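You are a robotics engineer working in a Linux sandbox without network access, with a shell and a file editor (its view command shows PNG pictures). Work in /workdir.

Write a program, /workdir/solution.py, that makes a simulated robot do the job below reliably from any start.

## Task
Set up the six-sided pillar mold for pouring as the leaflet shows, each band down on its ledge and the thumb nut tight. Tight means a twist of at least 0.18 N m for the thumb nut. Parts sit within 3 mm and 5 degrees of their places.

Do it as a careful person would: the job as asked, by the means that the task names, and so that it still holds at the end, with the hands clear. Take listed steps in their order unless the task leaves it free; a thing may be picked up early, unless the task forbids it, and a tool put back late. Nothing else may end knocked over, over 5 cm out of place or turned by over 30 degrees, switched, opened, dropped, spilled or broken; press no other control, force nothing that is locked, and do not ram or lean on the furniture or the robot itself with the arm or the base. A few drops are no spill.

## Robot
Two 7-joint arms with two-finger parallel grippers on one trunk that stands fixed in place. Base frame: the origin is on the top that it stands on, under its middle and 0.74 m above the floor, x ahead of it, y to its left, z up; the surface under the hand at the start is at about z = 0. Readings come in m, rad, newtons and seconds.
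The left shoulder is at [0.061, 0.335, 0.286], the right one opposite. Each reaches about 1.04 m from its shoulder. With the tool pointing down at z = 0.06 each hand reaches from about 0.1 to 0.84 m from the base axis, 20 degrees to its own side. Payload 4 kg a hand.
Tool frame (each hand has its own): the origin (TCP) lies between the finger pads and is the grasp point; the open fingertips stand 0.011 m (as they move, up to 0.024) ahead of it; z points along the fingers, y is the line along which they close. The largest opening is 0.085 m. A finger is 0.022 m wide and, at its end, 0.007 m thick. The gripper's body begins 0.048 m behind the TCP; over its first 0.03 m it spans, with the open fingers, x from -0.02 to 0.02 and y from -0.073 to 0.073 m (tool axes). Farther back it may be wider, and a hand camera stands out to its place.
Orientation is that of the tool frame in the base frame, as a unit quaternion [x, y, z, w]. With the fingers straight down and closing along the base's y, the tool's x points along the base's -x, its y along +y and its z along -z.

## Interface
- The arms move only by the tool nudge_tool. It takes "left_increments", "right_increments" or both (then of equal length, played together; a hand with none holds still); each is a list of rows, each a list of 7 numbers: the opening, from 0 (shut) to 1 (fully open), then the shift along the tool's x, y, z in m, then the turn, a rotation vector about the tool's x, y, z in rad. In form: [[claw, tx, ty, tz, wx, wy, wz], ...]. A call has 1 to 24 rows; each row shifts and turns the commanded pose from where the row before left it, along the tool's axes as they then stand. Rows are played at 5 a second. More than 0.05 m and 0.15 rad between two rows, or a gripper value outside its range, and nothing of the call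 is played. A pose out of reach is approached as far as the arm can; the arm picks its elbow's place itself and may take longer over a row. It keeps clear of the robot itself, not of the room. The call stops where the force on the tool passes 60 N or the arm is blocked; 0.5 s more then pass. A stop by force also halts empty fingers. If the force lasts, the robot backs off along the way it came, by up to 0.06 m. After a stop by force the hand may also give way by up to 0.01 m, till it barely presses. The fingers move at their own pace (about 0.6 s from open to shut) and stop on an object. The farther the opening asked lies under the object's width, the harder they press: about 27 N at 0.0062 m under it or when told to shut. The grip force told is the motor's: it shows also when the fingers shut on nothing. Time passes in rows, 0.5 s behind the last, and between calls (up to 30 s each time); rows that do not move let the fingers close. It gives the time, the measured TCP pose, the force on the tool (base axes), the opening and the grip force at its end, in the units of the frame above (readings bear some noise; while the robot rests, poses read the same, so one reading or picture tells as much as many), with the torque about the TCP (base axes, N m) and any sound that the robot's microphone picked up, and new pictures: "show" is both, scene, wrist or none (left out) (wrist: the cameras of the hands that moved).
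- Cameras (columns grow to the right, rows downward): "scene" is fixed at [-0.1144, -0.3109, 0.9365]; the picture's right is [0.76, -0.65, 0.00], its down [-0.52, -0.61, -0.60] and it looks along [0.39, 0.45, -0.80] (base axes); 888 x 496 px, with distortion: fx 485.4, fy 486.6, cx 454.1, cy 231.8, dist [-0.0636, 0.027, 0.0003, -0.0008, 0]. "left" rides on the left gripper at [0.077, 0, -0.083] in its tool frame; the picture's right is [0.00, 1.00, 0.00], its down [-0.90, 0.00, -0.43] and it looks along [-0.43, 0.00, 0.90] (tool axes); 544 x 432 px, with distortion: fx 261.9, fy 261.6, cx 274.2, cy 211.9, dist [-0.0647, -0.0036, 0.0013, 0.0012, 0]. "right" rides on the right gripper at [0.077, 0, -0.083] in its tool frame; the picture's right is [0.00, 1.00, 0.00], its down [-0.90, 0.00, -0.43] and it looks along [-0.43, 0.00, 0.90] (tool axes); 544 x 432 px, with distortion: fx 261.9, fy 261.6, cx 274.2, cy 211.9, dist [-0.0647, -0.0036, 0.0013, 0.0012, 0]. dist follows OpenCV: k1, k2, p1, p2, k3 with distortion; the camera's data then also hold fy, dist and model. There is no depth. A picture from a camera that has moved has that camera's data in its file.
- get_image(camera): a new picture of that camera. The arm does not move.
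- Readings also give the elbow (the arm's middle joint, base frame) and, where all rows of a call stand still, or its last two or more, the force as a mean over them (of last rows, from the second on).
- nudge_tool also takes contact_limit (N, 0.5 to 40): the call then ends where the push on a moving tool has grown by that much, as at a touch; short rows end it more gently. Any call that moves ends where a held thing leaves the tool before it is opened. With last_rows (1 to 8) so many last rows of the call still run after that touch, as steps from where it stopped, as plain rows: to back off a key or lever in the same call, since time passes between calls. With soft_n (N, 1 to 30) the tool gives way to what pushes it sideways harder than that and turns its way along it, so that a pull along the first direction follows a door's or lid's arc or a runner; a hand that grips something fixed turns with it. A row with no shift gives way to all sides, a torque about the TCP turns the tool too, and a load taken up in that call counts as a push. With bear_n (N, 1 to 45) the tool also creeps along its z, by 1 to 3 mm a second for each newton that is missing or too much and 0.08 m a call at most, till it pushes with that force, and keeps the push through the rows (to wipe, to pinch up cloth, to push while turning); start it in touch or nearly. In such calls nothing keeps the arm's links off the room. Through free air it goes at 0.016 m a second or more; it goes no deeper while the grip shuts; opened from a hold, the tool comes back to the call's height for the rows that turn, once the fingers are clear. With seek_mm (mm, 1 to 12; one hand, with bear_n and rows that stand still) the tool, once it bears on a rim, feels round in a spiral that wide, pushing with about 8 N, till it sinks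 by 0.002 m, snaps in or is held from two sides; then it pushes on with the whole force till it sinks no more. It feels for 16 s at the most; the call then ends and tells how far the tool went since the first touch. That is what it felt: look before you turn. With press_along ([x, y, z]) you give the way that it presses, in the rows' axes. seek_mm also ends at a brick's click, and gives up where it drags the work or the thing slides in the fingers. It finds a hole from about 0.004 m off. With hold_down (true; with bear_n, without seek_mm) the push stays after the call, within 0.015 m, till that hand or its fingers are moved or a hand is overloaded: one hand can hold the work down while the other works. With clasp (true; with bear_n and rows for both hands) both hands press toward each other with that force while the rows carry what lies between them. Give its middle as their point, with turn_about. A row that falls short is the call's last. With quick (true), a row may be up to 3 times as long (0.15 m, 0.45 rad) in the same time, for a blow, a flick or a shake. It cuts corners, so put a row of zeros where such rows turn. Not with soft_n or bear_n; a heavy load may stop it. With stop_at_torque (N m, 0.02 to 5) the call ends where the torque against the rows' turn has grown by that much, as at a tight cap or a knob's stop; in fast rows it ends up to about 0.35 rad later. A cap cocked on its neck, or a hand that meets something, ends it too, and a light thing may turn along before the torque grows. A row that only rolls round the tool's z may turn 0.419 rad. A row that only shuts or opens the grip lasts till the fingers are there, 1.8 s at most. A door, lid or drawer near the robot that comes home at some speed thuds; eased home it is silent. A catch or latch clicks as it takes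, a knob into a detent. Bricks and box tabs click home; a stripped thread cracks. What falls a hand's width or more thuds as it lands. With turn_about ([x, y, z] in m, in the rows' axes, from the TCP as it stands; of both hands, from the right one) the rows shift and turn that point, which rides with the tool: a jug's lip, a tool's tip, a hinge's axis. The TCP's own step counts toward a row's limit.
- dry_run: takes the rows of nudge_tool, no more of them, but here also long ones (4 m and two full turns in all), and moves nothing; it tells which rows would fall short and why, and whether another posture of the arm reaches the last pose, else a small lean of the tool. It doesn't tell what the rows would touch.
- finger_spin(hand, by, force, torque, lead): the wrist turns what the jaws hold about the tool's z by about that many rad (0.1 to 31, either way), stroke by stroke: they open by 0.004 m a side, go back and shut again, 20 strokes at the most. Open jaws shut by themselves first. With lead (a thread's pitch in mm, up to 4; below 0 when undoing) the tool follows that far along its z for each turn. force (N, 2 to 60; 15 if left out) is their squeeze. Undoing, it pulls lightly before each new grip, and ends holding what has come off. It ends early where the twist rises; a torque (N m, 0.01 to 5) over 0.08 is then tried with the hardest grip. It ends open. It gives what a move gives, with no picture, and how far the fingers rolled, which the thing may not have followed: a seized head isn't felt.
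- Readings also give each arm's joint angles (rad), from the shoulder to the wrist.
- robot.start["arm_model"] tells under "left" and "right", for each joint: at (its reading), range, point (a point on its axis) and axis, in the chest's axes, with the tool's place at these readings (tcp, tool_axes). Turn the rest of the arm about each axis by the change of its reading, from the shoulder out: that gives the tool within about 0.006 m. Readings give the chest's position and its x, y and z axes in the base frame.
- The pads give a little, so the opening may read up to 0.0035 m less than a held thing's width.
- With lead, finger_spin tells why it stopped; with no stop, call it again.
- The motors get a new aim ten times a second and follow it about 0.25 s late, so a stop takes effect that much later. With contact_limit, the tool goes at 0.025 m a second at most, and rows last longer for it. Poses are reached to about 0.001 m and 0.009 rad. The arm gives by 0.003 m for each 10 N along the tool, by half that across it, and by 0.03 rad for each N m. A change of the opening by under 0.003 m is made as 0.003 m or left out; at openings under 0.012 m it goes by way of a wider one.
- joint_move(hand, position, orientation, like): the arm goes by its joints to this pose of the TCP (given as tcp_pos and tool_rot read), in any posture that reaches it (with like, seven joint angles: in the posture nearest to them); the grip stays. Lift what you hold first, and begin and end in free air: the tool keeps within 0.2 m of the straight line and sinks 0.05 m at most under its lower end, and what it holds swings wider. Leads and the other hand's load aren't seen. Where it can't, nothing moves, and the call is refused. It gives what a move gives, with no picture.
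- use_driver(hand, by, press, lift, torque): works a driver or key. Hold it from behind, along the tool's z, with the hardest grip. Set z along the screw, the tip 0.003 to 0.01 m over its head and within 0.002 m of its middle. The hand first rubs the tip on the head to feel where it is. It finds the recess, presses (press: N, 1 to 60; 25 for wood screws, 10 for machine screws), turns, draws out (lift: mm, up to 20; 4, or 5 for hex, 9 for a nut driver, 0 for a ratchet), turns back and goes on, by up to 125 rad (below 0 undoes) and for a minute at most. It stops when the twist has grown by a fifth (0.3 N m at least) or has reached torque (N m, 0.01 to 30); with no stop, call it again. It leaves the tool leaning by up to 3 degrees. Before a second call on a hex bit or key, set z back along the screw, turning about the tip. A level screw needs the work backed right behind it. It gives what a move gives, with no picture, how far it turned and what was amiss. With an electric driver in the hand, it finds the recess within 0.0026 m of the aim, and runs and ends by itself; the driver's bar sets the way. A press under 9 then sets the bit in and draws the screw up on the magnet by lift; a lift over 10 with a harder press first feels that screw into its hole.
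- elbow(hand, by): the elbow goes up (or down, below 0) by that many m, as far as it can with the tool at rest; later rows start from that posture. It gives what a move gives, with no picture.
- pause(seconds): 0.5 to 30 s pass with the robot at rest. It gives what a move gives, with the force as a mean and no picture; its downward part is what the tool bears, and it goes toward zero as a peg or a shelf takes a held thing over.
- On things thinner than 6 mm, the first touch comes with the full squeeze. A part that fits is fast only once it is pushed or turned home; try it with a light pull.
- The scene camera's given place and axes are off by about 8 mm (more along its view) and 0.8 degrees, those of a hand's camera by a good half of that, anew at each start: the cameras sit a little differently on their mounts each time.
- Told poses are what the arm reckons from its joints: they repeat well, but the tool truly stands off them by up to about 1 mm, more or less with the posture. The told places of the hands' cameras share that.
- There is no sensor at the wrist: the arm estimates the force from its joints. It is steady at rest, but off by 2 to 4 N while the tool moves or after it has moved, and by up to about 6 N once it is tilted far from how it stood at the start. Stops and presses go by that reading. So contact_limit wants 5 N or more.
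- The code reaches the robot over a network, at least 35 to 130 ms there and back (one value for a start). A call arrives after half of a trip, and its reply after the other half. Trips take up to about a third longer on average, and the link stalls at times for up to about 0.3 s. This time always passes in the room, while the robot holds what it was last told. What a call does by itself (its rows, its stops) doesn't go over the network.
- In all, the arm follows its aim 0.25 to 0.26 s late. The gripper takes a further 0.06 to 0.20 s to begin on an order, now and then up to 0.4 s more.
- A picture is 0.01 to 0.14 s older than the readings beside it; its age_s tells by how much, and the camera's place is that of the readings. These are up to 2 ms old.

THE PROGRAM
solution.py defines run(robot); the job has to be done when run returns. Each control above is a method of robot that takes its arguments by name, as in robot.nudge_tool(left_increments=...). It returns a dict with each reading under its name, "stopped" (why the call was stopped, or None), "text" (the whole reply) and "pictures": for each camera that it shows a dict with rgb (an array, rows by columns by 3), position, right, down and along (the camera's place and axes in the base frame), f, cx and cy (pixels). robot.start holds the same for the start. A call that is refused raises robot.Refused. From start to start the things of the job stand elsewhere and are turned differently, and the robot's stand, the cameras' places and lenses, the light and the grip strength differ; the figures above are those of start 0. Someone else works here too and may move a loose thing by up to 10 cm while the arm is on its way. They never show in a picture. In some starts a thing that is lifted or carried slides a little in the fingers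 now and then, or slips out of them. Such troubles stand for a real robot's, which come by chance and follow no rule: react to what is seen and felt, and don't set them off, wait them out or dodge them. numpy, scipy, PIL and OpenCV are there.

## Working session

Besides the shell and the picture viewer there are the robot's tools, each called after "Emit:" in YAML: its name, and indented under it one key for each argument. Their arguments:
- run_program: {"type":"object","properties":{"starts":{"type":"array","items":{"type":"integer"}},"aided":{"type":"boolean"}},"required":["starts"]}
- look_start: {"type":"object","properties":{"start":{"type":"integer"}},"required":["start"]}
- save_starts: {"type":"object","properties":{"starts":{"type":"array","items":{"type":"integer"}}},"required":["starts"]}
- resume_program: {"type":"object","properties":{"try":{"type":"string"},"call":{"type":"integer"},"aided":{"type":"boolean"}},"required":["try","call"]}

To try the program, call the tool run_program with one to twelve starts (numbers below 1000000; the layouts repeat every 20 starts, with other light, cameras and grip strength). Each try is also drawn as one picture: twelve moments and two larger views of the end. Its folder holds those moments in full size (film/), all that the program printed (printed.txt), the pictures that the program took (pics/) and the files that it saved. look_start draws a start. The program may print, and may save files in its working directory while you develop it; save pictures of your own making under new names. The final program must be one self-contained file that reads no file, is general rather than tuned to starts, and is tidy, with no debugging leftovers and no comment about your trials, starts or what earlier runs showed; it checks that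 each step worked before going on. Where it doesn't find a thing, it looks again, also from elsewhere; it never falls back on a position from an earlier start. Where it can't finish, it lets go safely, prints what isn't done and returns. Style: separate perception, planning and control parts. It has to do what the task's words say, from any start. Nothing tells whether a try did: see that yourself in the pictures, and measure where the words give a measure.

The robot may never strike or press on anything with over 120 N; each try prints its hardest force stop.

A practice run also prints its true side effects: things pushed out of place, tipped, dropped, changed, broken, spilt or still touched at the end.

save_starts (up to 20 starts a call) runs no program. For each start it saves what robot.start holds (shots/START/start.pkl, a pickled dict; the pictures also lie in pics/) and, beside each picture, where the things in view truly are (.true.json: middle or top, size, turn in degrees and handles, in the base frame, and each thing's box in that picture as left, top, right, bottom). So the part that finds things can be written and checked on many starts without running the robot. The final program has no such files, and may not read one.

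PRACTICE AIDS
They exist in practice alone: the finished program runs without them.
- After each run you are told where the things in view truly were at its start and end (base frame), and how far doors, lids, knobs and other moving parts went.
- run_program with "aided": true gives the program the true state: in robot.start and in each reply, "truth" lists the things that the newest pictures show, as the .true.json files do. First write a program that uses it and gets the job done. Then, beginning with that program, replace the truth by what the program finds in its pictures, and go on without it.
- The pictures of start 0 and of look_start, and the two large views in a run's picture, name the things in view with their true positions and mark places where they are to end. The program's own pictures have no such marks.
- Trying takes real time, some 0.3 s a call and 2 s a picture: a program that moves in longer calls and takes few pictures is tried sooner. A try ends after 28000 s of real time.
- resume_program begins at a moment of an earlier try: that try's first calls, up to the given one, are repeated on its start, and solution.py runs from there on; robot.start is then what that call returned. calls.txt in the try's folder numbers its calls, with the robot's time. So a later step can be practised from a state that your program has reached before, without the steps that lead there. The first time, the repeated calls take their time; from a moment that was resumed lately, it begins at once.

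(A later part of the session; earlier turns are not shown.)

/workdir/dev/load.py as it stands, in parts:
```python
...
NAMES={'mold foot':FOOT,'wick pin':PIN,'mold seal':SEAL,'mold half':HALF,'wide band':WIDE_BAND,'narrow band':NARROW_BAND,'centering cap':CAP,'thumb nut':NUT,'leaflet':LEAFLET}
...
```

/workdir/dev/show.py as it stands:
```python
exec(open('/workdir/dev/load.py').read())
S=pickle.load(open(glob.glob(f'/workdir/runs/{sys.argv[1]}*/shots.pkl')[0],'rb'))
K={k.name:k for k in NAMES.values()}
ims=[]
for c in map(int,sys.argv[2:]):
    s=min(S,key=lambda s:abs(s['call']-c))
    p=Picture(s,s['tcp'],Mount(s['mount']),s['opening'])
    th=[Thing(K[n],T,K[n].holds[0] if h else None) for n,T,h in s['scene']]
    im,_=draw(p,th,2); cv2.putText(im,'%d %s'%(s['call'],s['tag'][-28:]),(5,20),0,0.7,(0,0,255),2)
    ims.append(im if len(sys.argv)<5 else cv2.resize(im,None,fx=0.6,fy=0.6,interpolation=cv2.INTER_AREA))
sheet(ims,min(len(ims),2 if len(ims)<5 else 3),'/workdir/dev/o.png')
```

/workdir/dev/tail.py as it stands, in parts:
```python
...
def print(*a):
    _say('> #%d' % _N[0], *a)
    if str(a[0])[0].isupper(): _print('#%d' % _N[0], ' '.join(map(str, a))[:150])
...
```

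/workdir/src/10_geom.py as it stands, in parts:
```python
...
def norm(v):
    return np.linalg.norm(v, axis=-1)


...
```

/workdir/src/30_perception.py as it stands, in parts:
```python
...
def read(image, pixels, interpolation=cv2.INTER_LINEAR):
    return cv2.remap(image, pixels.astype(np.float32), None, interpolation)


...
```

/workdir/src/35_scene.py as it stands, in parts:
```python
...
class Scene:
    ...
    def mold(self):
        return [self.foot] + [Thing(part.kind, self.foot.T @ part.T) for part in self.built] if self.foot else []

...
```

```bash
cd /workdir; sed -n '/Test drop mold half/,$p' runs/050_start232/log.txt | cut -c1-200 | head -190
```

```text
> #238 Test drop mold half 17 19 [0.326 0.069 0.211]
> #238 Setback: test drop.
> #239 Setback: the mold half is not in the hand.
   #240 grip 0.0125 -> 0.0127 F 0.1
   #244 track foot True [314.1  81.4] -14.0 agr 0.51
> #244 Setback: a half has come out of the mold.
   #253 found mold half 4  [(array([0.557, 0.298, 0.054]), 75)]
   #260 found mold half 3  []
   #260 found mold half 4  [(array([0.557, 0.298, 0.054]), 75)]
   #266 found mold half 3  [(array([0.54 , 0.256, 0.023]), 92)]
   #266 grasp None
> #266 Setback: the mold half is out of the hands' reach.
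   #274 found mold half 4  [(array([0.323, 0.069, 0.076]), 1), (array([0.734, 0.331, 0.037]), 64), (array([0.707, 0.427, 0.046]), 48)]
   #280 found mold half 3  []
   #285 found mold half 2  [(array([0.651, 0.336, 0.021]), 92)]
   #285 found mold half 4  [(array([0.323, 0.069, 0.076]), 1), (array([0.737, 0.331, 0.034]), 65), (array([0.707, 0.427, 0.046]), 48)]
   #291 found mold half 3  []
   #294 found mold half 1  [(array([0.726, 0.274, 0.057]), 88), (array([0.726, 0.224, 0.066]), 171)]
   #294 grasp ('left', 'mold half', array([0.   , 0.022, 0.006]), False, 0.001, array([  1., -36., -29.]), array([0.586, 0.348, 0.029]))
   #297 track mold half False [596.1 323.6] -29.1 agr 0.17
> #297 Setback: the mold half is not where it was.
   #306 found mold half 4  [(array([0.716, 0.552, 0.02 ]), 94)]
   #313 found mold half 3  []
   #313 found mold half 4  [(array([0.716, 0.552, 0.02 ]), 94)]
   #319 found mold half 3  []
   #350 found mold half 14  [(array([0.712, 0.266, 0.038]), 66), (array([ 0.734, -0.011,  0.061]), 31)]
   #350 found mold half 14  [(array([0.712, 0.266, 0.038]), 66), (array([ 0.734, -0.011,  0.061]), 31)]
   #380 found mold half 14  [(array([0.324, 0.07 , 0.078]), 1), (array([ 0.061, -0.367,  0.055]), 0), (array([ 0.727, -0.06 ,  0.021]), 88)]
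   #387 found mold half 3  [(array([0.309, 0.066, 0.077]), 1)]
   #387 found mold half 14  [(array([0.324, 0.07 , 0.078]), 1), (array([ 0.061, -0.367,  0.055]), 0), (array([ 0.727, -0.06 ,  0.021]), 88)]
   #393 found mold half 3  [(array([0.3  , 0.092, 0.076]), 4)]
   #398 track foot True [314.  80.] -14.0 agr 0.56
> #398 mold half: [-0.1  1.1  1.8] mm [0.7 0.1 0.4]
   #398 grasp ('left', 'mold half', array([0.   , 0.003, 0.095]), False, 0.004, array([-44.,   0.,   1.]), array([0.306, 0.086, 0.129]))
   #401 track mold half True [313.3  80.9] 45.9 agr 0.46
   #402 grip 0.0792 -> 0.0791 F 0.1
   #404 track mold half True [313.   81.3] 46.0 agr 0.42
   #404 track mold half True [313.8  81. ] 46.9 agr 0.47
   #409 feel left [ 0.8 -0.2 -0.2] F [-3.6  0.5  0.4]
   #412 grip 0.0000 -> 0.0551 F 42.6
   #414 load mold half True agr 0.26 open 0.0551 drift [0. 0. 0.] [0. 0. 0.]
   #416 load mold half True agr 0.23 open 0.0551 drift [ 0.5  0.1 -0.1] [-0.2  0.4 -0.1]
   #422 feel left [ 0.2 -0.3  5.6] F [-1.5  1.6 -4.5]
   #423 grip 0.0762 -> 0.0764 F 0.1
   #424 set down [ 0.357 -0.077  0.055] 0 [-121.    5.    0.]
   #431 found mold half 3  [(array([ 0.366, -0.091,  0.055]), 0)]
   #435 track foot True [314.   81.1] -13.9 agr 0.73
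> #435 Setback: a half has come out of the mold.
   #444 found mold half 4  [(array([ 0.336, -0.091,  0.055]), 0), (array([0.545, 0.29 , 0.045]), 69)]
   #451 found mold half 3  [(array([ 0.336, -0.089,  0.055]), 0)]
   #451 grasp ('left', 'mold half', array([0.   , 0.022, 0.101]), True, 0.004, array([-94.,   0.,  -0.]), array([ 0.328, -0.089,  0.118]))
   #453 track mold half True [350.8 -90. ] 86.7 agr 0.58
   #453 track thumb nut False [ 294.  -312.2] 10.4 agr 0.00
   #454 grip 0.0270 -> 0.0267 F 0.0
   #456 track mold half True [350.7 -89.8] 86.7 agr 0.59
   #456 track mold half True [350.7 -89.9] 86.7 agr 0.61
   #461 feel left [-0.2  0.4  0.1] F [-2.  -0.1  0.4]
   #466 grip 0.0000 -> 0.0027 F 37.8
   #468 load mold half True agr 0.60 open 0.0027 drift [0. 0. 0.] [0. 0. 0.]
> #468 Setback: the left hand has no free way.
   #471 load mold half True agr 0.61 open 0.0027 drift [ 0.1  0.  -0.3] [-0.  -0.   0.1]
   #471 track foot True [314.1  81. ] -14.1 agr 0.62
   #476 feel left [ 0.2 -0.3  0.1] F [-1.7  1.2 -2.1]
   #477 load mold half True agr 0.52 open 0.0027 drift [ 0.3  0.1 -0.5] [-0.  -0.   0.1]
   #477 track foot True [314.1  81. ] -14.2 agr 0.57
   #483 feel left [0.2 0.8 0.2] F [-0.2  0.4 -0.7]
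   #484 feel left [ 0.3 -0.2  0.5] F [ 0.3 -2.  -2.1]
   #486 feel left [-0.1 -0.   3.4] F [-3.  -0.8  6.9]
   #487 grip 0.0136 -> 0.0140 F 0.1
   #492 track foot True [314.2  81. ] -14.0 agr 0.49
> #492 mold half: [-0.3  0.5  1.8] mm [0.3 0.1 0.5]
   #492 grasp ('left', 'mold half', array([0.   , 0.022, 0.101]), True, 0.004, array([-94.,   0.,  -0.]), array([ 0.374, -0.092,  0.118]))
   #495 track thumb nut False [ 294.  -312.2] 10.4 agr 0.00
   #495 grasp ('left', 'mold half', array([0.   , 0.022, 0.101]), True, 0.004, array([-33.,   0.,  -0.]), array([ 0.363, -0.071,  0.118]))
   #497 track mold half True [351.  -89.9] -33.6 agr 0.65
   #498 grip 0.0270 -> 0.0267 F 0.1
   #500 track mold half True [350.9 -89.8] -33.7 agr 0.66
   #500 track mold half True [351.  -89.8] -33.6 agr 0.69
   #505 feel left [-0.2  0.4 -0.3] F [-2.3  0.7 -0.7]
   #510 grip 0.0000 -> 0.0027 F 38.3
   #512 load mold half True agr 0.64 open 0.0027 drift [0. 0. 0.] [0. 0. 0.]
   #514 load mold half True agr 0.60 open 0.0027 drift [-0.1  0.1 -0.1] [ 0.  -0.1 -0. ]
   #514 track foot True [313.9  80.7] -14.0 agr 0.54
   #517 feel left [ 1.  -0.3 49.6] F [-2.7  0.2 -1.3]
   #518 load mold half True agr 0.56 open 0.0027 drift [ 0.8 -0.1 -0.3] [ 0.1  0.3 -0.1]
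   #518 track foot True [314.   80.8] -13.7 agr 0.55
   #523 feel left [ 1.3 -0.2  8.1] F [ 0.1  1.2 -0.3]
   #525 feel left [0.7 0.5 0.1] F [ 1.6  0.9 -2.9]
   #526 load mold half True agr 0.54 open 0.0027 drift [ 2.  -0.8 -0.2] [ 0.5  0.9 -0.1]
   #526 track foot True [314.   80.5] -13.5 agr 0.57
   #531 feel left [0.6 0.3 8.2] F [ 0.9  3.4 -0.1]
   #533 feel left [-0.7 -0.5  0.1] F [ 0.6  2.6 -2.5]
   #534 load mold half True agr 0.54 open 0.0027 drift [ 3.1 -1.  -0.5] [ 0.6  1.4 -0.3]
   #534 track foot True [313.9  80.3] -13.8 agr 0.57
   #539 feel left [1.3 1.  8.3] F [-0.8  0.  -0.7]
   #541 feel left [ 0.3 -0.5  0.7] F [-0.4  1.9 -2.2]
   #542 load mold half True agr 0.49 open 0.0027 drift [ 3.1 -0.7 -1.1] [0.4 1.6 0.4]
   #542 track foot True [313.8  80.3] -13.6 agr 0.56
   #547 feel left [ 0.6 -0.2  8.7] F [-1.8  1.1  0.1]
   #549 feel left [-0.5 -0.1 -0.5] F [ 0.   2.8 -2.3]
   #550 load mold half True agr 0.56 open 0.0027 drift [ 6.2 -0.7 -0.3] [0.4 3.4 0.1]
   #550 track foot True [313.7  80.4] -13.7 agr 0.59
   #554 feel left [-0.3  0.4  8.8] F [ 1.3  2.  -1.2]
   #556 feel left [-1.9 -0.2 -0.2] F [-1.1  2.5 -0.8]
   #557 load mold half True agr 0.52 open 0.0027 drift [ 6.8 -1.  -1.5] [0.5 3.6 0.3]
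   #557 track foot True [313.8  80.3] -13.8 agr 0.57
   #562 feel left [0.6 0.6 9. ] F [-1.7  1.3 -0.8]
   #564 feel left [ 0.7  0.3 -0.6] F [-2.4  2.2 -0.2]
   #565 load mold half True agr 0.51 open 0.0027 drift [ 6.7 -0.6 -1.6] [0.3 3.7 0.5]
   #565 track foot True [313.8  80.2] -14.0 agr 0.59
   #569 feel left [0.1 0.3 9.8] F [-1.5  2.4  0.7]
   #571 feel left [ 0.2 -0.6  0.9] F [-2.5  0.1 -3.3]
   #572 load mold half True agr 0.50 open 0.0027 drift [ 6.8 -0.6 -1.6] [0.3 3.7 0.5]
   #572 track foot True [313.7  80.1] -13.7 agr 0.59
   #577 feel left [-0.3  0.8  9.2] F [-1.7  0.6 -1.2]
   #579 feel left [-0.2  0.2  0.2] F [-0.4  0.2 -3.2]
   #580 load mold half True agr 0.55 open 0.0027 drift [10.3 -0.4 -0.9] [0.3 5.6 0. ]
   #580 track foot True [313.6  80.1] -13.7 agr 0.61
   #585 feel left [1.1 1.  8.3] F [-1.7  1.9 -1.4]
   #587 feel left [-0.   0.1  0.1] F [-1.6  2.2 -1.6]
   #588 load mold half True agr 0.53 open 0.0032 drift [10.7 -0.1 -2. ] [0.  5.7 0. ]
   #588 track foot True [313.6  80. ] -13.7 agr 0.59
   #593 feel left [0.7 0.6 9. ] F [-1.3 -0.4 -1.1]
   #595 feel left [0.7 0.1 0.1] F [-1.7  1.1 -0.8]
   #596 load mold half True agr 0.52 open 0.0032 drift [10.9  0.5 -2. ] [-0.3  6.   0.4]
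   #596 track foot True [314.4  80.4] -13.7 agr 0.60
   #601 feel left [0.5 0.2 9.6] F [-0.3  2.5 -0.4]
   #603 feel left [-0.9 -0.6  0.8] F [-1.2  1.9 -1.6]
   #604 load mold half True agr 0.52 open 0.0032 drift [10.8  0.2 -2.2] [-0.1  5.9  0.2]
   #604 track foot True [314.2  80.3] -13.6 agr 0.58
   #609 feel left [0.7 0.1 9.1] F [-0.4  2.2 -1.3]
   #611 feel left [-0.2  0.5  0.4] F [-0.5  1.5  0. ]
   #612 load mold half True agr 0.51 open 0.0032 drift [10.7  0.5 -2.1] [-0.3  5.9  0.4]
   #612 track foot True [314.1  80.1] -13.9 agr 0.60
   #617 feel left [0.4 0.8 9.7] F [-0.2  2.1 -0.2]
> #618 Setback: the mold half does not go in.
   #621 load mold half True agr 0.63 open 0.0032 drift [14.3  0.6 -1.4] [-0.3  7.9 -0.2]
   #627 feel left [-0.  -0.6  4.4] F [-4.6  1.1  8.7]
   #628 grip 0.0136 -> 0.0140 F 0.1
   #629 set down [ 0.35  -0.075  0.055] 0 [-0.  8.  0.]
   #636 found mold half 3  [(array([ 0.349, -0.076,  0.055]), 0)]
   #640 track foot True [313.9  80.9] -13.9 agr 0.58
   #640 grasp ('left', 'mold half', array([0.   , 0.022, 0.101]), True, 0.004, array([-0.,  0.,  0.]), array([ 0.349, -0.068,  0.118]))
   #642 track mold half True [349.  -90.2] -0.1 agr 0.65
   #643 grip 0.0270 -> 0.0273 F 0.1
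   #645 track mold half True [348.8 -90.3] -0.2 agr 0.64
   #645 track mold half True [348.9 -90.3] -0.2 agr 0.67
   #650 feel left [-0.2  0.1 -0.5] F [-1.6 -1.  -1. ]
   #654 grip 0.0000 -> 0.0027 F 38.4
   #656 load mold half True agr 0.63 open 0.0027 drift [0. 0. 0.] [0. 0. 0.]
   #658 load mold half True agr 0.61 open 0.0027 drift [-0.1  0.  -0.4] [ 0.1 -0.2 -0.1]
   #658 track foot True [314.2  80.4] -13.9 agr 0.51
   #661 feel left [ 0.1 -0.4 48.9] F [-1.8  0.5 -2.8]
   #662 load mold half True agr 0.56 open 0.0027 drift [ 0.8 -0.1 -0.8] [ 0.2  0.2 -0.2]
   #662 track foot True [314.3  80.7] -13.7 agr 0.54
   #667 feel left [ 0.8 -0.3  8.5] F [-2.2  1.6 -1.3]
   #669 feel left [0.3 0.2 0.5] F [-2.3  1.1 -2. ]
   #670 load mold half True agr 0.53 open 0.0027 drift [ 1.6 -0.5 -0.8] [ 0.3  0.6 -0.2]
   #670 track foot True [314.2  80.7] -13.8 agr 0.58
   #676 feel left [ 0.8 -0.5  8.4] F [-0.1  2.6 -0.4]
   #678 feel left [-0.6  0.3 -0.2] F [ 1.6  0.9 -1.9]
   #679 load mold half True agr 0.54 open 0.0027 drift [ 2.2 -0.8 -0.8] [ 0.6  0.9 -0.3]
   #679 track foot True [314.1  80.7] -13.6 agr 0.56
   #684 feel left [1.  0.3 7.9] F [-0.5  1.3 -0.5]
   #686 feel left [ 0.1 -0.1  0.1] F [-2.2  1.  -2.3]
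   #687 load mold half True agr 0.49 open 0.0027 drift [ 2.5 -0.3 -1.7] [0.2 1.1 0.1]
   #687 track foot True [314.3  80.4] -13.7 agr 0.57
   #692 feel left [ 0.5 -0.5  8.8] F [-2.9  1.3  1.3]
   #694 feel left [-0.1  0.2  0.2] F [-1.2  2.6 -0.9]
   #695 load mold half True agr 0.50 open 0.0027 drift [ 2.3 -0.  -2.1] [0.  1.  0.2]
   #695 track foot True [314.2  80.5] -13.8 agr 0.56
   #698 feel left [1.2 0.1 9.2] F [-0.5  2.3  0.4]
   #700 feel left [ 1.1 -0.3  0. ] F [-1.4  2.3 -2.3]
   #701 load mold half True agr 0.57 open 0.0027 drift [ 5.3 -0.4 -0.9] [ 0.3  2.8 -0.1]
   #701 track foot True [314.4  80.5] -13.8 agr 0.60
   #707 feel left [0.3 0.7 8.5] F [ 1.4  0.4 -0.5]
   #709 feel left [-0.5 -0.3 -0.5] F [ 0.2  2.6 -1.5]
   #710 load mold half True agr 0.56 open 0.0032 drift [ 6.1 -1.5 -1.2] [ 1.   3.1 -0.3]
   #710 track foot True [314.3  80.5] -14.0 agr 0.60
   #715 feel left [0.5 0.8 8.8] F [ 0.7  1.6 -0.8]
   #717 feel left [-0.4 -0.7 -0.2] F [ 1.8  1.9 -0.9]
   #718 load mold half True agr 0.58 open 0.0032 drift [ 7.2 -1.6 -1.2] [ 1.   3.7 -0.4]
   #718 track foot True [313.5  80.1] -13.9 agr 0.60
   #723 feel left [0.5 0.6 8.5] F [ 0.9  2.6 -1.3]
   #725 feel left [0.8 0.2 0.4] F [ 3.4  1.9 -0.8]
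   #726 load mold half True agr 0.57 open 0.0032 drift [ 7.6 -1.8 -0.8] [ 1.1  4.  -0.4]
   #726 track foot True [313.5  80.1] -13.8 agr 0.60
   #732 feel left [1.8 0.6 8. ] F [ 0.2  1.8 -0.9]
   #734 feel left [-0.2  0.7 -0.5] F [-2.2  0.7 -1.8]
   #735 load mold half True agr 0.53 open 0.0027 drift [12.  -0.7 -1.8] [ 0.5  6.5 -0.2]
```

View /workdir/runs/050_start232/film.png

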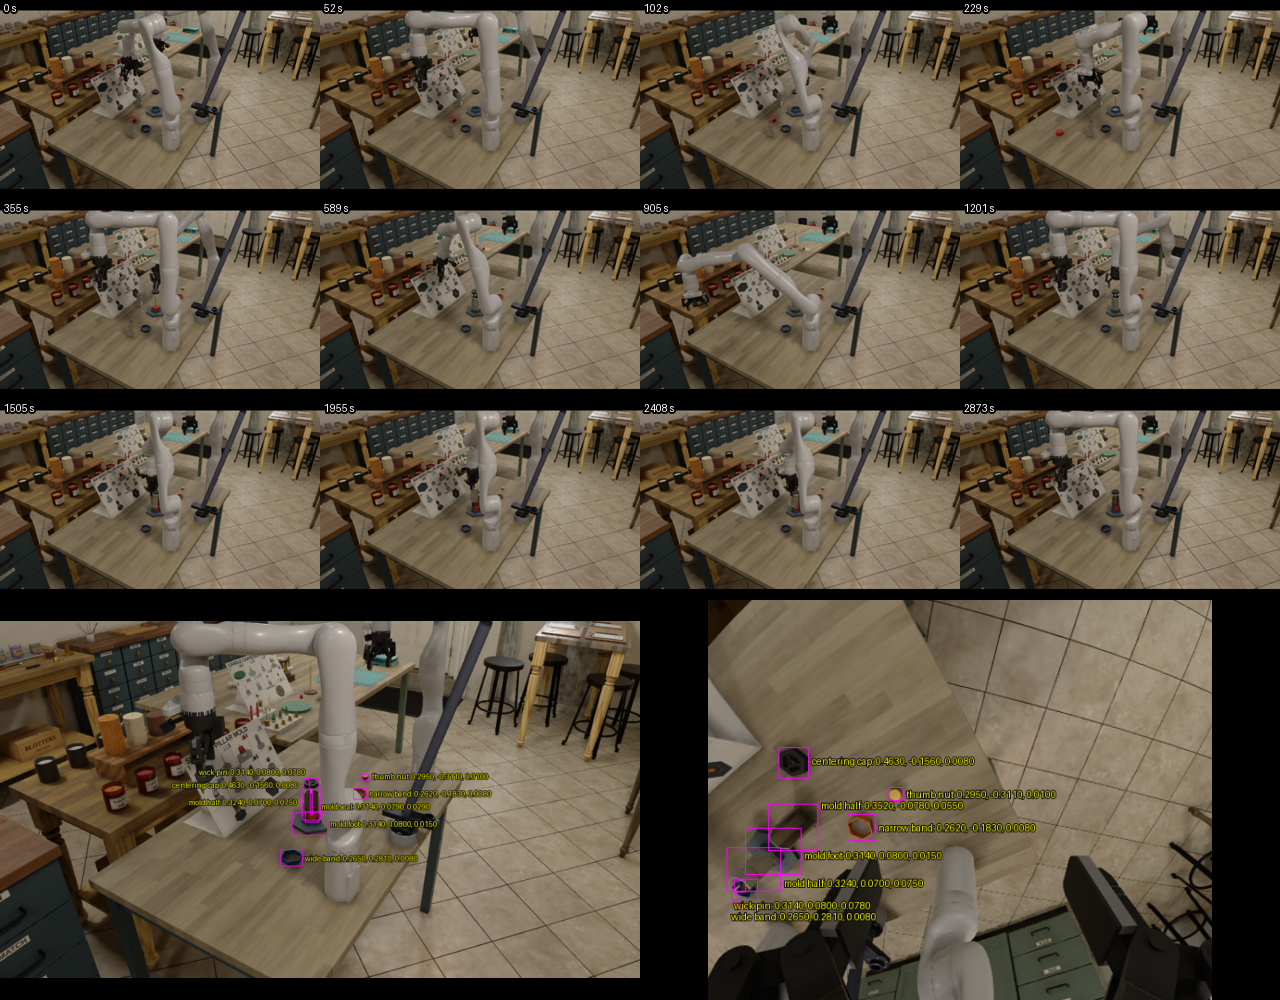

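```bash
cd /workdir; sed -n '/Test drop wick/,/#330/p' runs/050_start233/log.txt | cut -c1-200 | head -120; ls runs/050_start233; grep -l "dropped" runs/*/*.txt | head -30
```

```text
> #71 Test drop wick pin 6 12 [ 0.349 -0.     0.219]
> #71 Setback: test drop.
> #72 Setback: the wick pin is not in the hand.
   #73 grip 0.0125 -> 0.0127 F 0.0
   #81 found wick pin 4  [(array([0.352, 0.125, 0.013]), 100)]
   #87 found wick pin 3  [(array([0.351, 0.124, 0.013]), 100)]
   #87 grasp ('right', 'wick pin', array([0.  , 0.  , 0.05]), False, 0.004, array([94., 36.,  0.]), array([0.352, 0.12 , 0.029]))
   #91 track wick pin True [356.3  62.3] 4.0 agr 0.67
   #91 grasp ('left', 'wick pin', array([0.  , 0.  , 0.05]), False, 0.004, array([-86.,  -0.,   0.]), array([0.353, 0.111, 0.032]))
   #95 track wick pin True [356.6  61.9] 3.6 agr 0.59
   #95 track mold half False [370.8 189.9] 33.5 agr 0.01
   #96 grip 0.0290 -> 0.0295 F 0.1
   #98 track wick pin True [355.8  62. ] 4.2 agr 0.66
   #98 track wick pin True [355.7  61.9] 4.3 agr 0.68
   #103 feel left [ 0.3  0.1 -0.8] F [-0.1 -0.4 -1.6]
   #108 grip 0.0000 -> 0.0048 F 36.8
   #110 load wick pin True agr 0.73 open 0.0048 drift [0. 0. 0.] [0. 0. 0.]
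> #110 Setback: the left hand has no free way.
   #111 SOUND heard: thud
   #111 nudge_tool stopped: stopped in row 9 (left hand): the held thing left the tool; the commanded pose is now the measured one [ 0.1 -0.1 -1.9]
> #112 Setback: the wick pin is not in the hand.
   #113 grip 0.0125 -> 0.0127 F 0.1
   #122 found wick pin 4  [(array([0.41 , 0.181, 0.013]), 100)]
   #128 found wick pin 3  [(array([0.409, 0.18 , 0.013]), 100)]
   #128 found mold half 4  [(array([0.378, 0.349, 0.055]), 0), (array([0.127, 0.365, 0.075]), 30)]
   #134 found mold half 3  [(array([0.378, 0.348, 0.055]), 0)]
   #134 grasp ('right', 'wick pin', array([0.  , 0.  , 0.05]), False, 0.004, array([110.,  24.,   0.]), array([0.411, 0.174, 0.031]))
   #137 track wick pin True [431.8 122.4] 20.7 agr 0.58
   #137 track mold half False [389.8 356.5] 124.0 agr 0.00
   #138 grip 0.0290 -> 0.0293 F 0.0
   #140 track wick pin True [431.8 120.3] 20.1 agr 0.66
   #140 track wick pin True [431.5 121. ] 20.1 agr 0.63
   #145 feel left [ 0.8 -0.4 -0.5] F [0.2 0.2 0.2]
   #149 grip 0.0000 -> 0.0048 F 36.8
   #151 load wick pin True agr 0.57 open 0.0048 drift [0. 0. 0.] [0. 0. 0.]
   #153 load wick pin True agr 0.64 open 0.0048 drift [ 0.2 -0.6  0.1] [0.1 0.5 0.4]
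   #158 feel left [0.2 0.1 3.7] F [-0.3  0.1  2.5]
   #159 grip 0.0160 -> 0.0161 F 0.1
   #160 set down [0.38  0.15  0.013] 100 [121.  17.   0.]
   #166 found wick pin 3  [(array([0.378, 0.155, 0.013]), 100)]
   #166 grasp ('right', 'wick pin', array([0.  , 0.  , 0.05]), False, 0.004, array([121.,  36.,  -0.]), array([0.38 , 0.152, 0.029]))
   #169 track wick pin True [410. 101.] 30.9 agr 0.63
   #169 track mold half False [389.8 356.5] 124.0 agr 0.00
   #170 grip 0.0290 -> 0.0293 F 0.0
   #172 track wick pin True [410.6 100. ] 30.7 agr 0.67
   #172 track wick pin True [410.3 100.3] 30.8 agr 0.68
   #177 feel left [ 0.6  0.5 -0.5] F [-0.1  0.1 -0.3]
   #182 grip 0.0000 -> 0.0048 F 37.4
   #184 load wick pin True agr 0.57 open 0.0048 drift [0. 0. 0.] [0. 0. 0.]
   #185 SOUND heard: thud
   #185 nudge_tool stopped: stopped in row 20 (right hand): the held thing left the tool; the commanded pose is now the measured one [-0.8 -0.3 -1.5]
> #185 Setback: the right hand was stopped: stopped in row 20 (right hand): the held thing left the tool; the commanded pose is now the measured one.
> #187 Setback: the wick pin is not in the hand.
   #188 grip 0.0125 -> 0.0127 F 0.1
   #197 found wick pin 4  [(array([0.212, 0.157, 0.013]), 100)]
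   #204 found wick pin 3  [(array([0.213, 0.156, 0.013]), 100)]
   #204 grasp ('right', 'wick pin', array([0.  , 0.  , 0.11]), False, 0.004, array([178.,   8.,   0.]), array([0.165, 0.158, 0.029]))
   #206 track wick pin True [276.3 153.4] 87.3 agr 0.67
   #207 grip 0.0290 -> 0.0293 F 0.1
   #209 track wick pin True [277.7 153. ] 87.0 agr 0.71
   #209 track wick pin True [276.8 153.2] 87.1 agr 0.73
   #214 feel left [ 0.1 -0.  -0.6] F [-2.2 -0.5  0.5]
   #218 nudge_tool stopped: stopped in row 2 (right hand): the held thing left the tool; the commanded pose is now the measured one [-0.1 -0.8  0.4]
   #218 grip 0.0000 -> 0.0000 F 29.4
   #219 grip 0.0290 -> 0.0288 F 0.1
> #219 Setback: the wick pin is not between the fingers as it should be.
   #229 found wick pin 4  [(array([0.214, 0.158, 0.013]), 100)]
   #236 found wick pin 3  [(array([0.214, 0.158, 0.013]), 100)]
   #236 grasp ('right', 'wick pin', array([0.  , 0.  , 0.11]), False, 0.004, array([177.,   8.,   0.]), array([0.167, 0.161, 0.029]))
   #238 track wick pin True [277.6 154.9] 86.9 agr 0.67
   #239 grip 0.0290 -> 0.0288 F 0.2
   #241 track wick pin True [279.  154.8] 86.9 agr 0.73
   #241 track wick pin True [278.  154.9] 87.0 agr 0.73
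   #246 feel left [ 0.  -0.3  0.3] F [-1.3  0.7 -0.6]
   #250 nudge_tool stopped: stopped in row 2 (right hand): the held thing left the tool; the commanded pose is now the measured one [-0.7 -0.8 -0.8]
   #250 grip 0.0000 -> 0.0000 F 31.9
   #251 grip 0.0290 -> 0.0288 F 0.1
> #251 Setback: the wick pin is not between the fingers as it should be.
   #261 found wick pin 4  [(array([0.216, 0.17 , 0.013]), 100)]
   #268 found wick pin 3  [(array([0.216, 0.17 , 0.013]), 100)]
   #268 grasp ('left', 'wick pin', array([0.  , 0.  , 0.05]), False, 0.004, array([180.,  24., -30.]), array([0.223, 0.161, 0.03 ]))
   #273 track wick pin True [278.1 163.9] 84.1 agr 0.67
   #274 grip 0.0290 -> 0.0295 F 0.0
   #276 track wick pin True [279.1 163.8] 84.5 agr 0.66
   #276 track wick pin True [278.5 163.7] 84.4 agr 0.71
   #281 feel left [-0.6 -1.7  2.4] F [ 0.6 -3.5  6.4]
   #286 grip 0.0000 -> 0.0048 F 37.1
   #288 load wick pin True agr 0.66 open 0.0048 drift [0. 0. 0.] [0. 0. 0.]
   #293 load wick pin True agr 0.49 open 0.0048 drift [ 0.   0.1 -0.2] [-0. -0. -0.]
   #298 feel left [ 0.2 -0.9  3.8] F [-1.4  1.9  0.4]
   #299 grip 0.0160 -> 0.0161 F 0.0
   #300 set down [ 0.56  -0.3    0.064] 0 [-30. -78.   0.]
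> #312 Leaving out a view: the left hand did not get to its place.
   #315 found wick pin 2  [(array([ 0.56 , -0.301,  0.064]), 0)]
   #315 grasp ('right', 'wick pin', array([0.  , 0.  , 0.09]), True, 0.004, array([35.,  0.,  0.]), array([ 0.56 , -0.301,  0.107]))
   #320 track wick pin True [ 561.  -300.5] -145.1 agr 0.62
   #321 grip 0.0290 -> 0.0288 F 0.1
   #323 track wick pin True [ 560.8 -300.8] -145.9 agr 0.62
   #323 track wick pin True [ 560.9 -300.7] -145.5 agr 0.67
   #328 feel left [0.1 0.5 0.2] F [-0.6 -1.2  0.7]
   #333 grip 0.0000 -> 0.0048 F 37.0
   #335 load wick pin True agr 0.67 open 0.0048 drift [0. 0. 0.] [0. 0. 0.]
   #337 load wick pin True agr 0.69 open 0.0048 drift [ 0.2  0.1 -0.7] [-0.  -0.2 -0.1]
   #337 track foot True [345.5 -24.5] -12.8 agr 0.66
   #339 feel left [-0.3 -0.1  0.1] F [-0.4 -0.3 -0.5]
   #340 load wick pin True agr 0.71 open 0.0048 drift [ 0.5  0.1 -1.1] [-0.1 -0.3 -0.2]
   #340 track foot True [345.3 -24.8] -12.6 agr 0.65
   #345 feel left [0.8 0.8 3. ] F [-0.7  0.2  3.1]
   #346 grip 0.0160 -> 0.0161 F 0.1
   #351 track foot True [345.1 -24.7] -12.8 agr 0.67
> #351 wick pin: [-0.2  0.1  0.4] mm [-0.1  0.1 -0.1]
   #351 grasp ('right', 'seal', array([0.   , 0.   , 0.014]), True, 0.004, array([40.,  0.,  0.]), array([0.255, 0.105, 0.029]))
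   #353 track seal True [255.7 104.5] 40.5 agr 0.75
   #354 grip 0.0652 -> 0.0660 F 0.0
   #356 track seal True [255.6 104.4] 40.6 agr 0.69
   #356 track seal True [255.6 104.4] 40.6 agr 0.74
   #361 feel left [ 0.2 -0.3  0.5] F [-0.3  0.1 -0.3]
   #366 grip 0.0360 -> 0.0389 F 11.0
   #368 load seal True agr 0.67 open 0.0384 drift [0. 0. 0.] [0. 0. 0.]
   #370 load seal True agr 0.62 open 0.0384 drift [-0.4  0.1  0.3] [-0.  -1.  -0.1]
calls.txt
film
film.png
log.txt
pics
printed.txt
shots.pkl
solution.py
```

View /workdir/runs/050_start227/film.png

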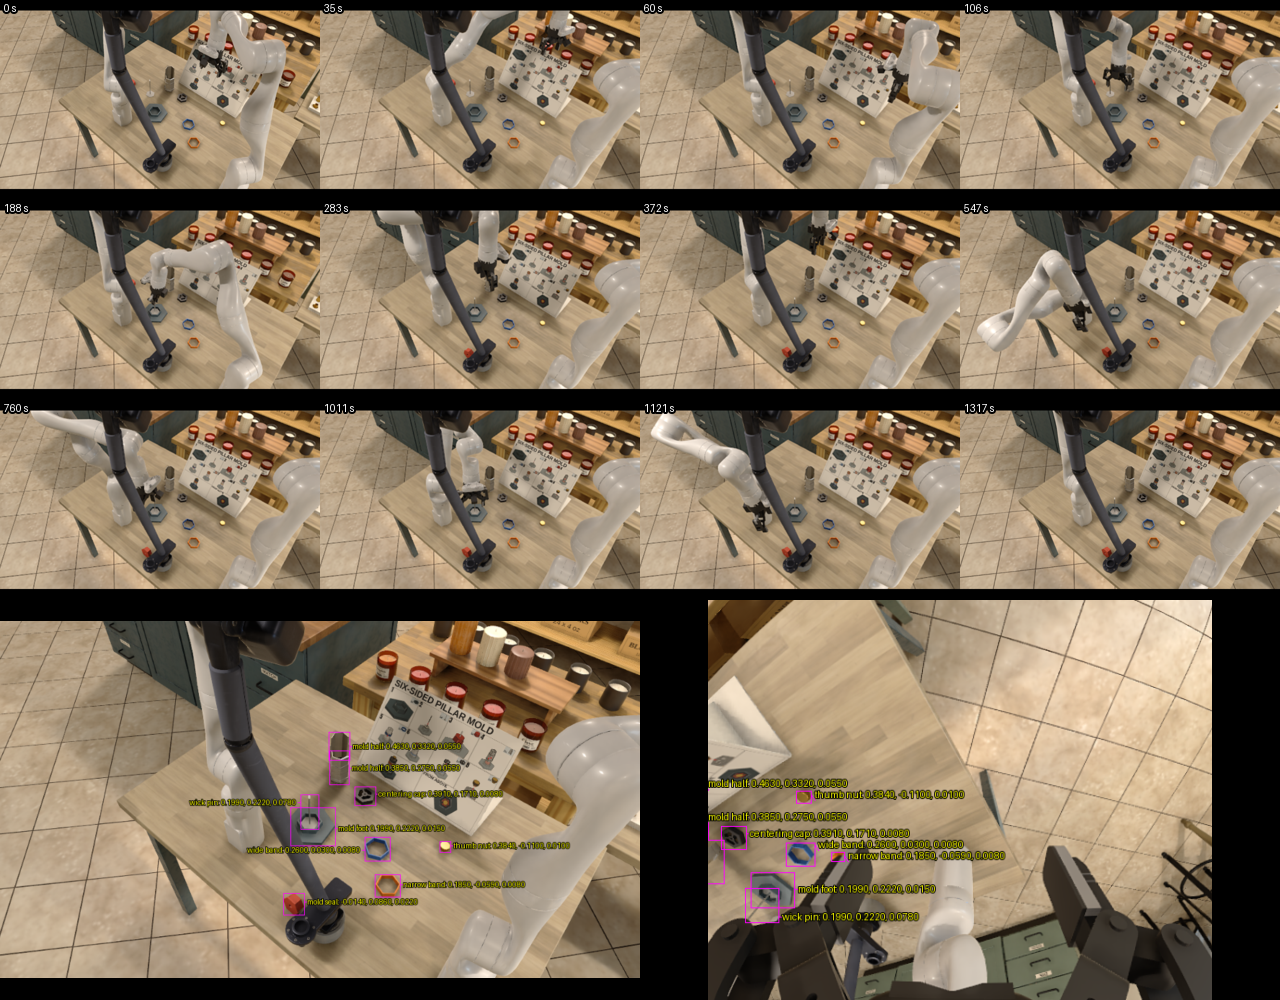

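```bash
cd /workdir; export OMP_NUM_THREADS=1; cat dev/t21.py; cat dev/load.py; python dev/show.py 050_start231 277 279 284 288; cp dev/o.png dev/o1.png; python dev/show.py 050_start232 236 242 244 398
```

```text
# replays the planner on the scene of a shot: RUN call kind
exec(open('/workdir/dev/load.py').read())
K={k.name:k for k in NAMES.values()}
def scene_at(run,call):
    S=pickle.load(open(glob.glob(f'/workdir/runs/{run}*/shots.pkl')[0],'rb')); s=min(S,key=lambda s:abs(s['call']-call))
    sc=Scene(); sc.calibrated=True; load=None
    for n,T,h in s['scene']:
        if h: load=(K[n],T)
        elif n=='leaflet': sc.leaflet=Thing(LEAFLET,T)
        elif n=='foot': sc.foot=Thing(FOOT,T)
        elif norm((T[:3,3]-sc.foot.T[:3,3])[:2])<0.005 and T[2,2]>0.999: sc.built.append(Thing(K[n],inverse(sc.foot.T)@T))
        else: sc.loose.append(Thing(K[n],T))
    n=int(run.split('start')[1]); st=pickle.load(open(f'/workdir/shots/{n%20}/start.pkl','rb'))
    return sc,Planner([Arm(st,x) for x in('left','right')],sc),s,load
if __name__=='__main__' and len(sys.argv)>3:
    sc,pl,s,_=scene_at(sys.argv[1],int(sys.argv[2])); k=K[sys.argv[3]]
    print([(t.kind.name,t.middle.round(3)) for t in sc.loose])
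    t0=time.time(); g=pl.next_grasp(sc.loose_of(k))
    print(g and (g.arm.side,g.thing.kind.name,g.load.hold.point,g.load.hold.true,g.room,tool_angles(g.pick)/DEG,g.pick[:3,3]),time.time()-t0)
    if g: print(pl.spot_for(g.arm,g.load), pl.any_spot(g.arm,g.load))
import glob,pickle,sys,time
for _f in sorted(glob.glob('/workdir/src/*.py')): exec(compile(open(_f).read(),_f,'exec'))
np.set_printoptions(precision=3,suppress=True,linewidth=200)
def sheet(ims,n,path):
    ims=list(ims)
    while len(ims)%n: ims.append(ims[0]*0)
    cv2.imwrite(path,np.vstack([np.hstack(ims[i:i+n]) for i in range(0,len(ims),n)]))
NAMES={'mold foot':FOOT,'wick pin':PIN,'mold seal':SEAL,'mold half':HALF,'wide band':WIDE_BAND,'narrow band':NARROW_BAND,'centering cap':CAP,'thumb nut':NUT,'leaflet':LEAFLET}
def true_things(truths):
    out={}
    for t in truths:
        if t['name'] in NAMES:
            k=NAMES[t['name']]; T=shift(*t['centre'][:2])@turn(t['yaw']*DEG)
            if k is HALF: T=T@shift(0,-0.0142)
            out[(t['name'],round(t['centre'][0],2),round(t['centre'][1],2))]=Thing(k,T)
    return list(out.values())
def survey(n):
    S=pickle.load(open(glob.glob(f'/workdir/runs/01[67]_start{n}/shots.pkl')[0],'rb')); M={'left':Mount(),'right':Mount()}
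    P=[Picture(s,s['tcp'],M[s['hand']],s['opening']) for s in S]
    for p,s in zip(P,S): p.tag=s['tag']; p.side=s['hand']
    return P,M,true_things([t for s in S for t in s['truth']])
def draw(p,things,scale=2,gam=0.7,others=()):
    im=cv2.resize((255*(p.rgb[:,:,::-1]/255.)**gam).astype(np.uint8),None,fx=scale,fy=scale,interpolation=cv2.INTER_CUBIC); U=[]
    for t in things:
        s=Sighting(p,t,list(things)+list(others))
        if len(s.points)==0: continue
        u=s.pixels(s.frame())[0]; U.append(u)
        for q in u: cv2.circle(im,tuple(int(v) for v in ((q+0.5)*scale-0.5)*16),10,(0,255,0) if not t.held else (255,0,255),-1,cv2.LINE_AA,4)
    return im,(np.concatenate(U)*scale if U else None)
def crop(im,u,size=400):
    c=(u.min(0)+u.max(0))/2; h=max(int((u.max(0)-u.min(0)).max()/2+20),60)
    o=cv2.getRectSubPix(im,(2*h,2*h),(float(c[0]),float(c[1]))); return cv2.resize(o,(size,size),interpolation=cv2.INTER_AREA if 2*h>size else cv2.INTER_CUBIC)
def err(a,b):
    return (a.T[:2,3]-b.T[:2,3])/MM, wrap(yaw_of(a.T)-yaw_of(b.T),a.kind.period or 1e-9)/DEG
```

View /workdir/dev/o1.png

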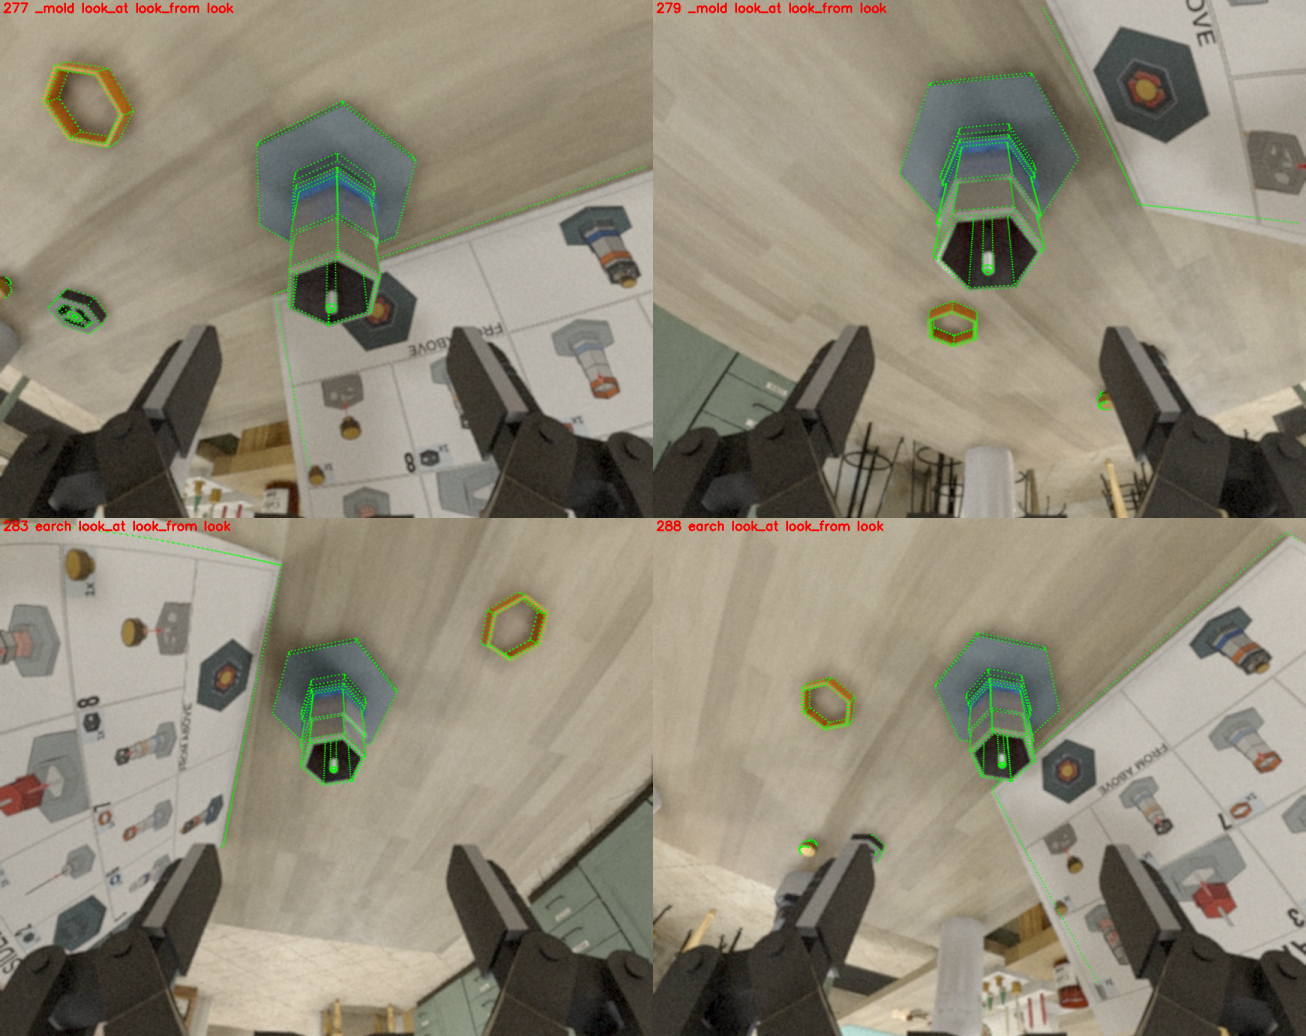

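View /workdir/dev/o.png

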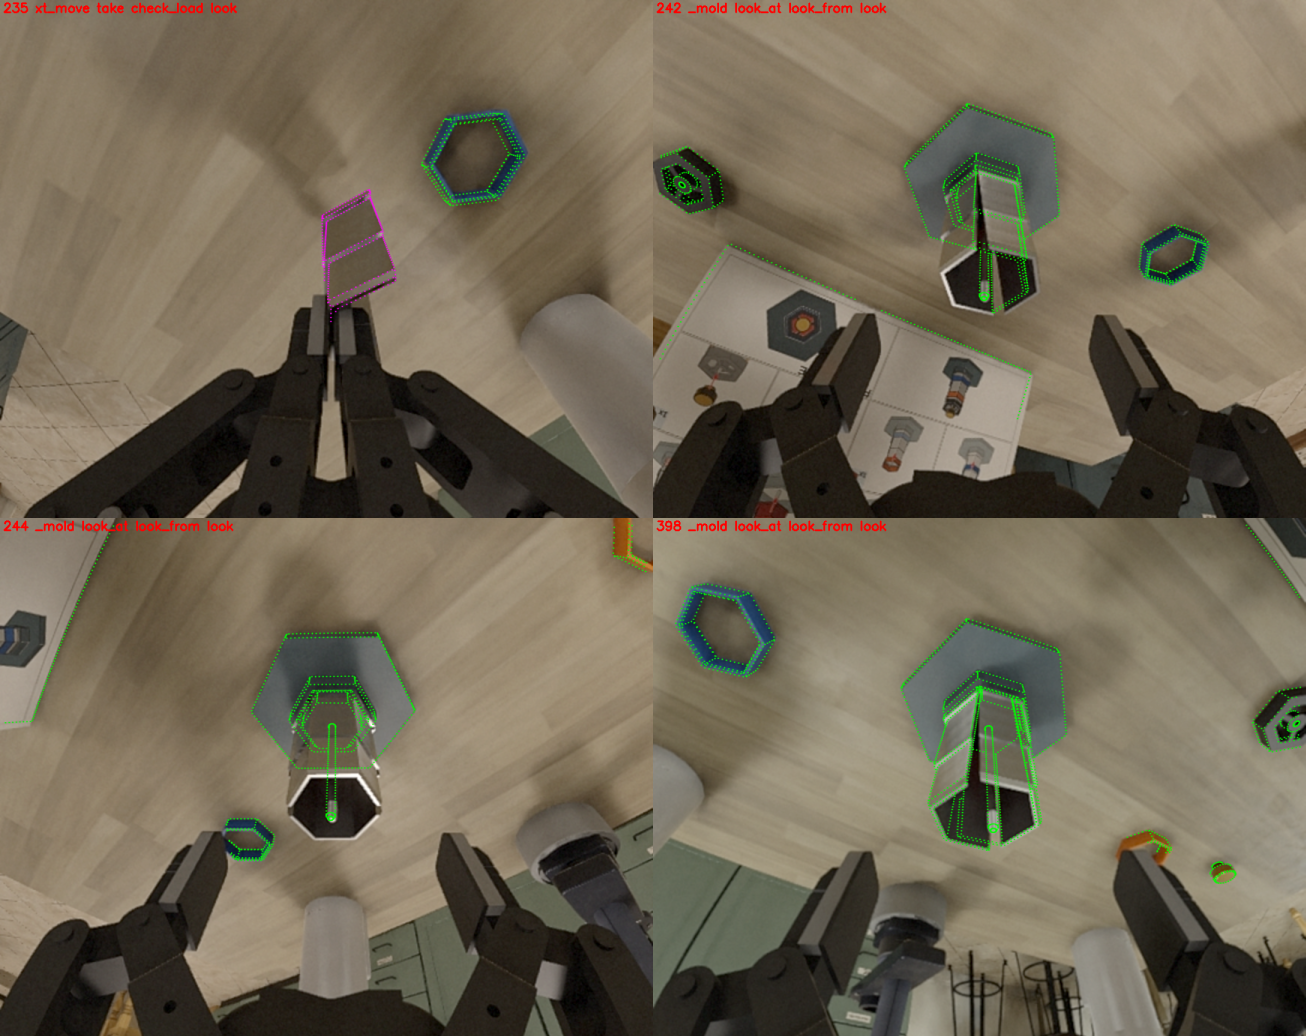

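```bash
cd /workdir; export OMP_NUM_THREADS=1; ls runs | awk -F_ '{print $1}' | sort | uniq -c | tail -25 | tr '\n' ' '; cat > dev/mkmold.py <<'E'
# collects the pairs of mold views after each accepted part
exec(open('/workdir/dev/load.py').read())
K={k.name:k for k in NAMES.values()}
out=[]
for d in sorted(glob.glob('/workdir/runs/0[345]*_start*')):
    try:
        if 'The mold is set up' not in open(d+'/log.txt').read(): continue
        S=pickle.load(open(d+'/shots.pkl','rb'))
    except Exception as e: continue
    n0=len(out); prev=0
    for i,s in enumerate(S):
        if 'look_at_mold' not in s['tag'] or 'scene' not in s or 'mount' not in s: continue
        if i+1<len(S) and 'look_at_mold' in S[i+1]['tag'] and S[i+1]['call']-s['call']<5: continue
        P=[s]
        if 'look_at_mold' in S[i-1]['tag']: P=[S[i-1],s]
        foot=[T for n,T,h in s['scene'] if n=='foot']
        if not foot: continue
        built=[(n,T) for n,T,h in s['scene'] if not h and n not in('foot','leaflet') and norm((T[:3,3]-foot[0][:3,3])[:2])<0.005 and T[2,2]>0.999]
        if len(built)==prev+1:
            out.append(dict(run=d.split('/')[-1],call=s['call'],n=len(built),shots=[{k:v for k,v in p.items() if k not in('truth','mounts')} for p in P]))
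        prev=len(built)
    print(d,len(out)-n0,end='; ')
pickle.dump(out,open('/workdir/dev/mold.pkl','wb')); print(len(out))
E
python dev/mkmold.py; ls -la dev/mold.pkl
```

```text
      1 026       1 027       1 028       1 029       1 030       1 031       1 032       2 033       8 034       4 035       8 036      12 037       1 038       1 039       1 040       7 041       1 042       1 043       1 044       1 045       1 046       1 047       8 048       1 049       8 050 /workdir/runs/036_start218 8; /workdir/runs/036_start221 8; /workdir/runs/036_start222 8; /workdir/runs/036_start223 8; /workdir/runs/037_start209 8; /workdir/runs/037_start303 8; /workdir/runs/037_start304 8; /workdir/runs/041_start310 8; /workdir/runs/041_start311 8; /workdir/runs/041_start312 8; /workdir/runs/041_start313 8; /workdir/runs/041_start314 8; /workdir/runs/041_start315 8; /workdir/runs/041_start316 8; /workdir/runs/048_start317 8; /workdir/runs/048_start319 8; /workdir/runs/048_start320 8; /workdir/runs/048_start321 8; /workdir/runs/048_start322 8; /workdir/runs/048_start323 8; /workdir/runs/048_start324 8; /workdir/runs/050_start226 8; /workdir/runs/050_start228 8; /workdir/runs/050_start229 8; /workdir/runs/050_start230 8; /workdir/runs/050_start233 8; 208
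-rw-r--r-- 1 agent agent 294036039 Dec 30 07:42 dev/mold.pkl
```

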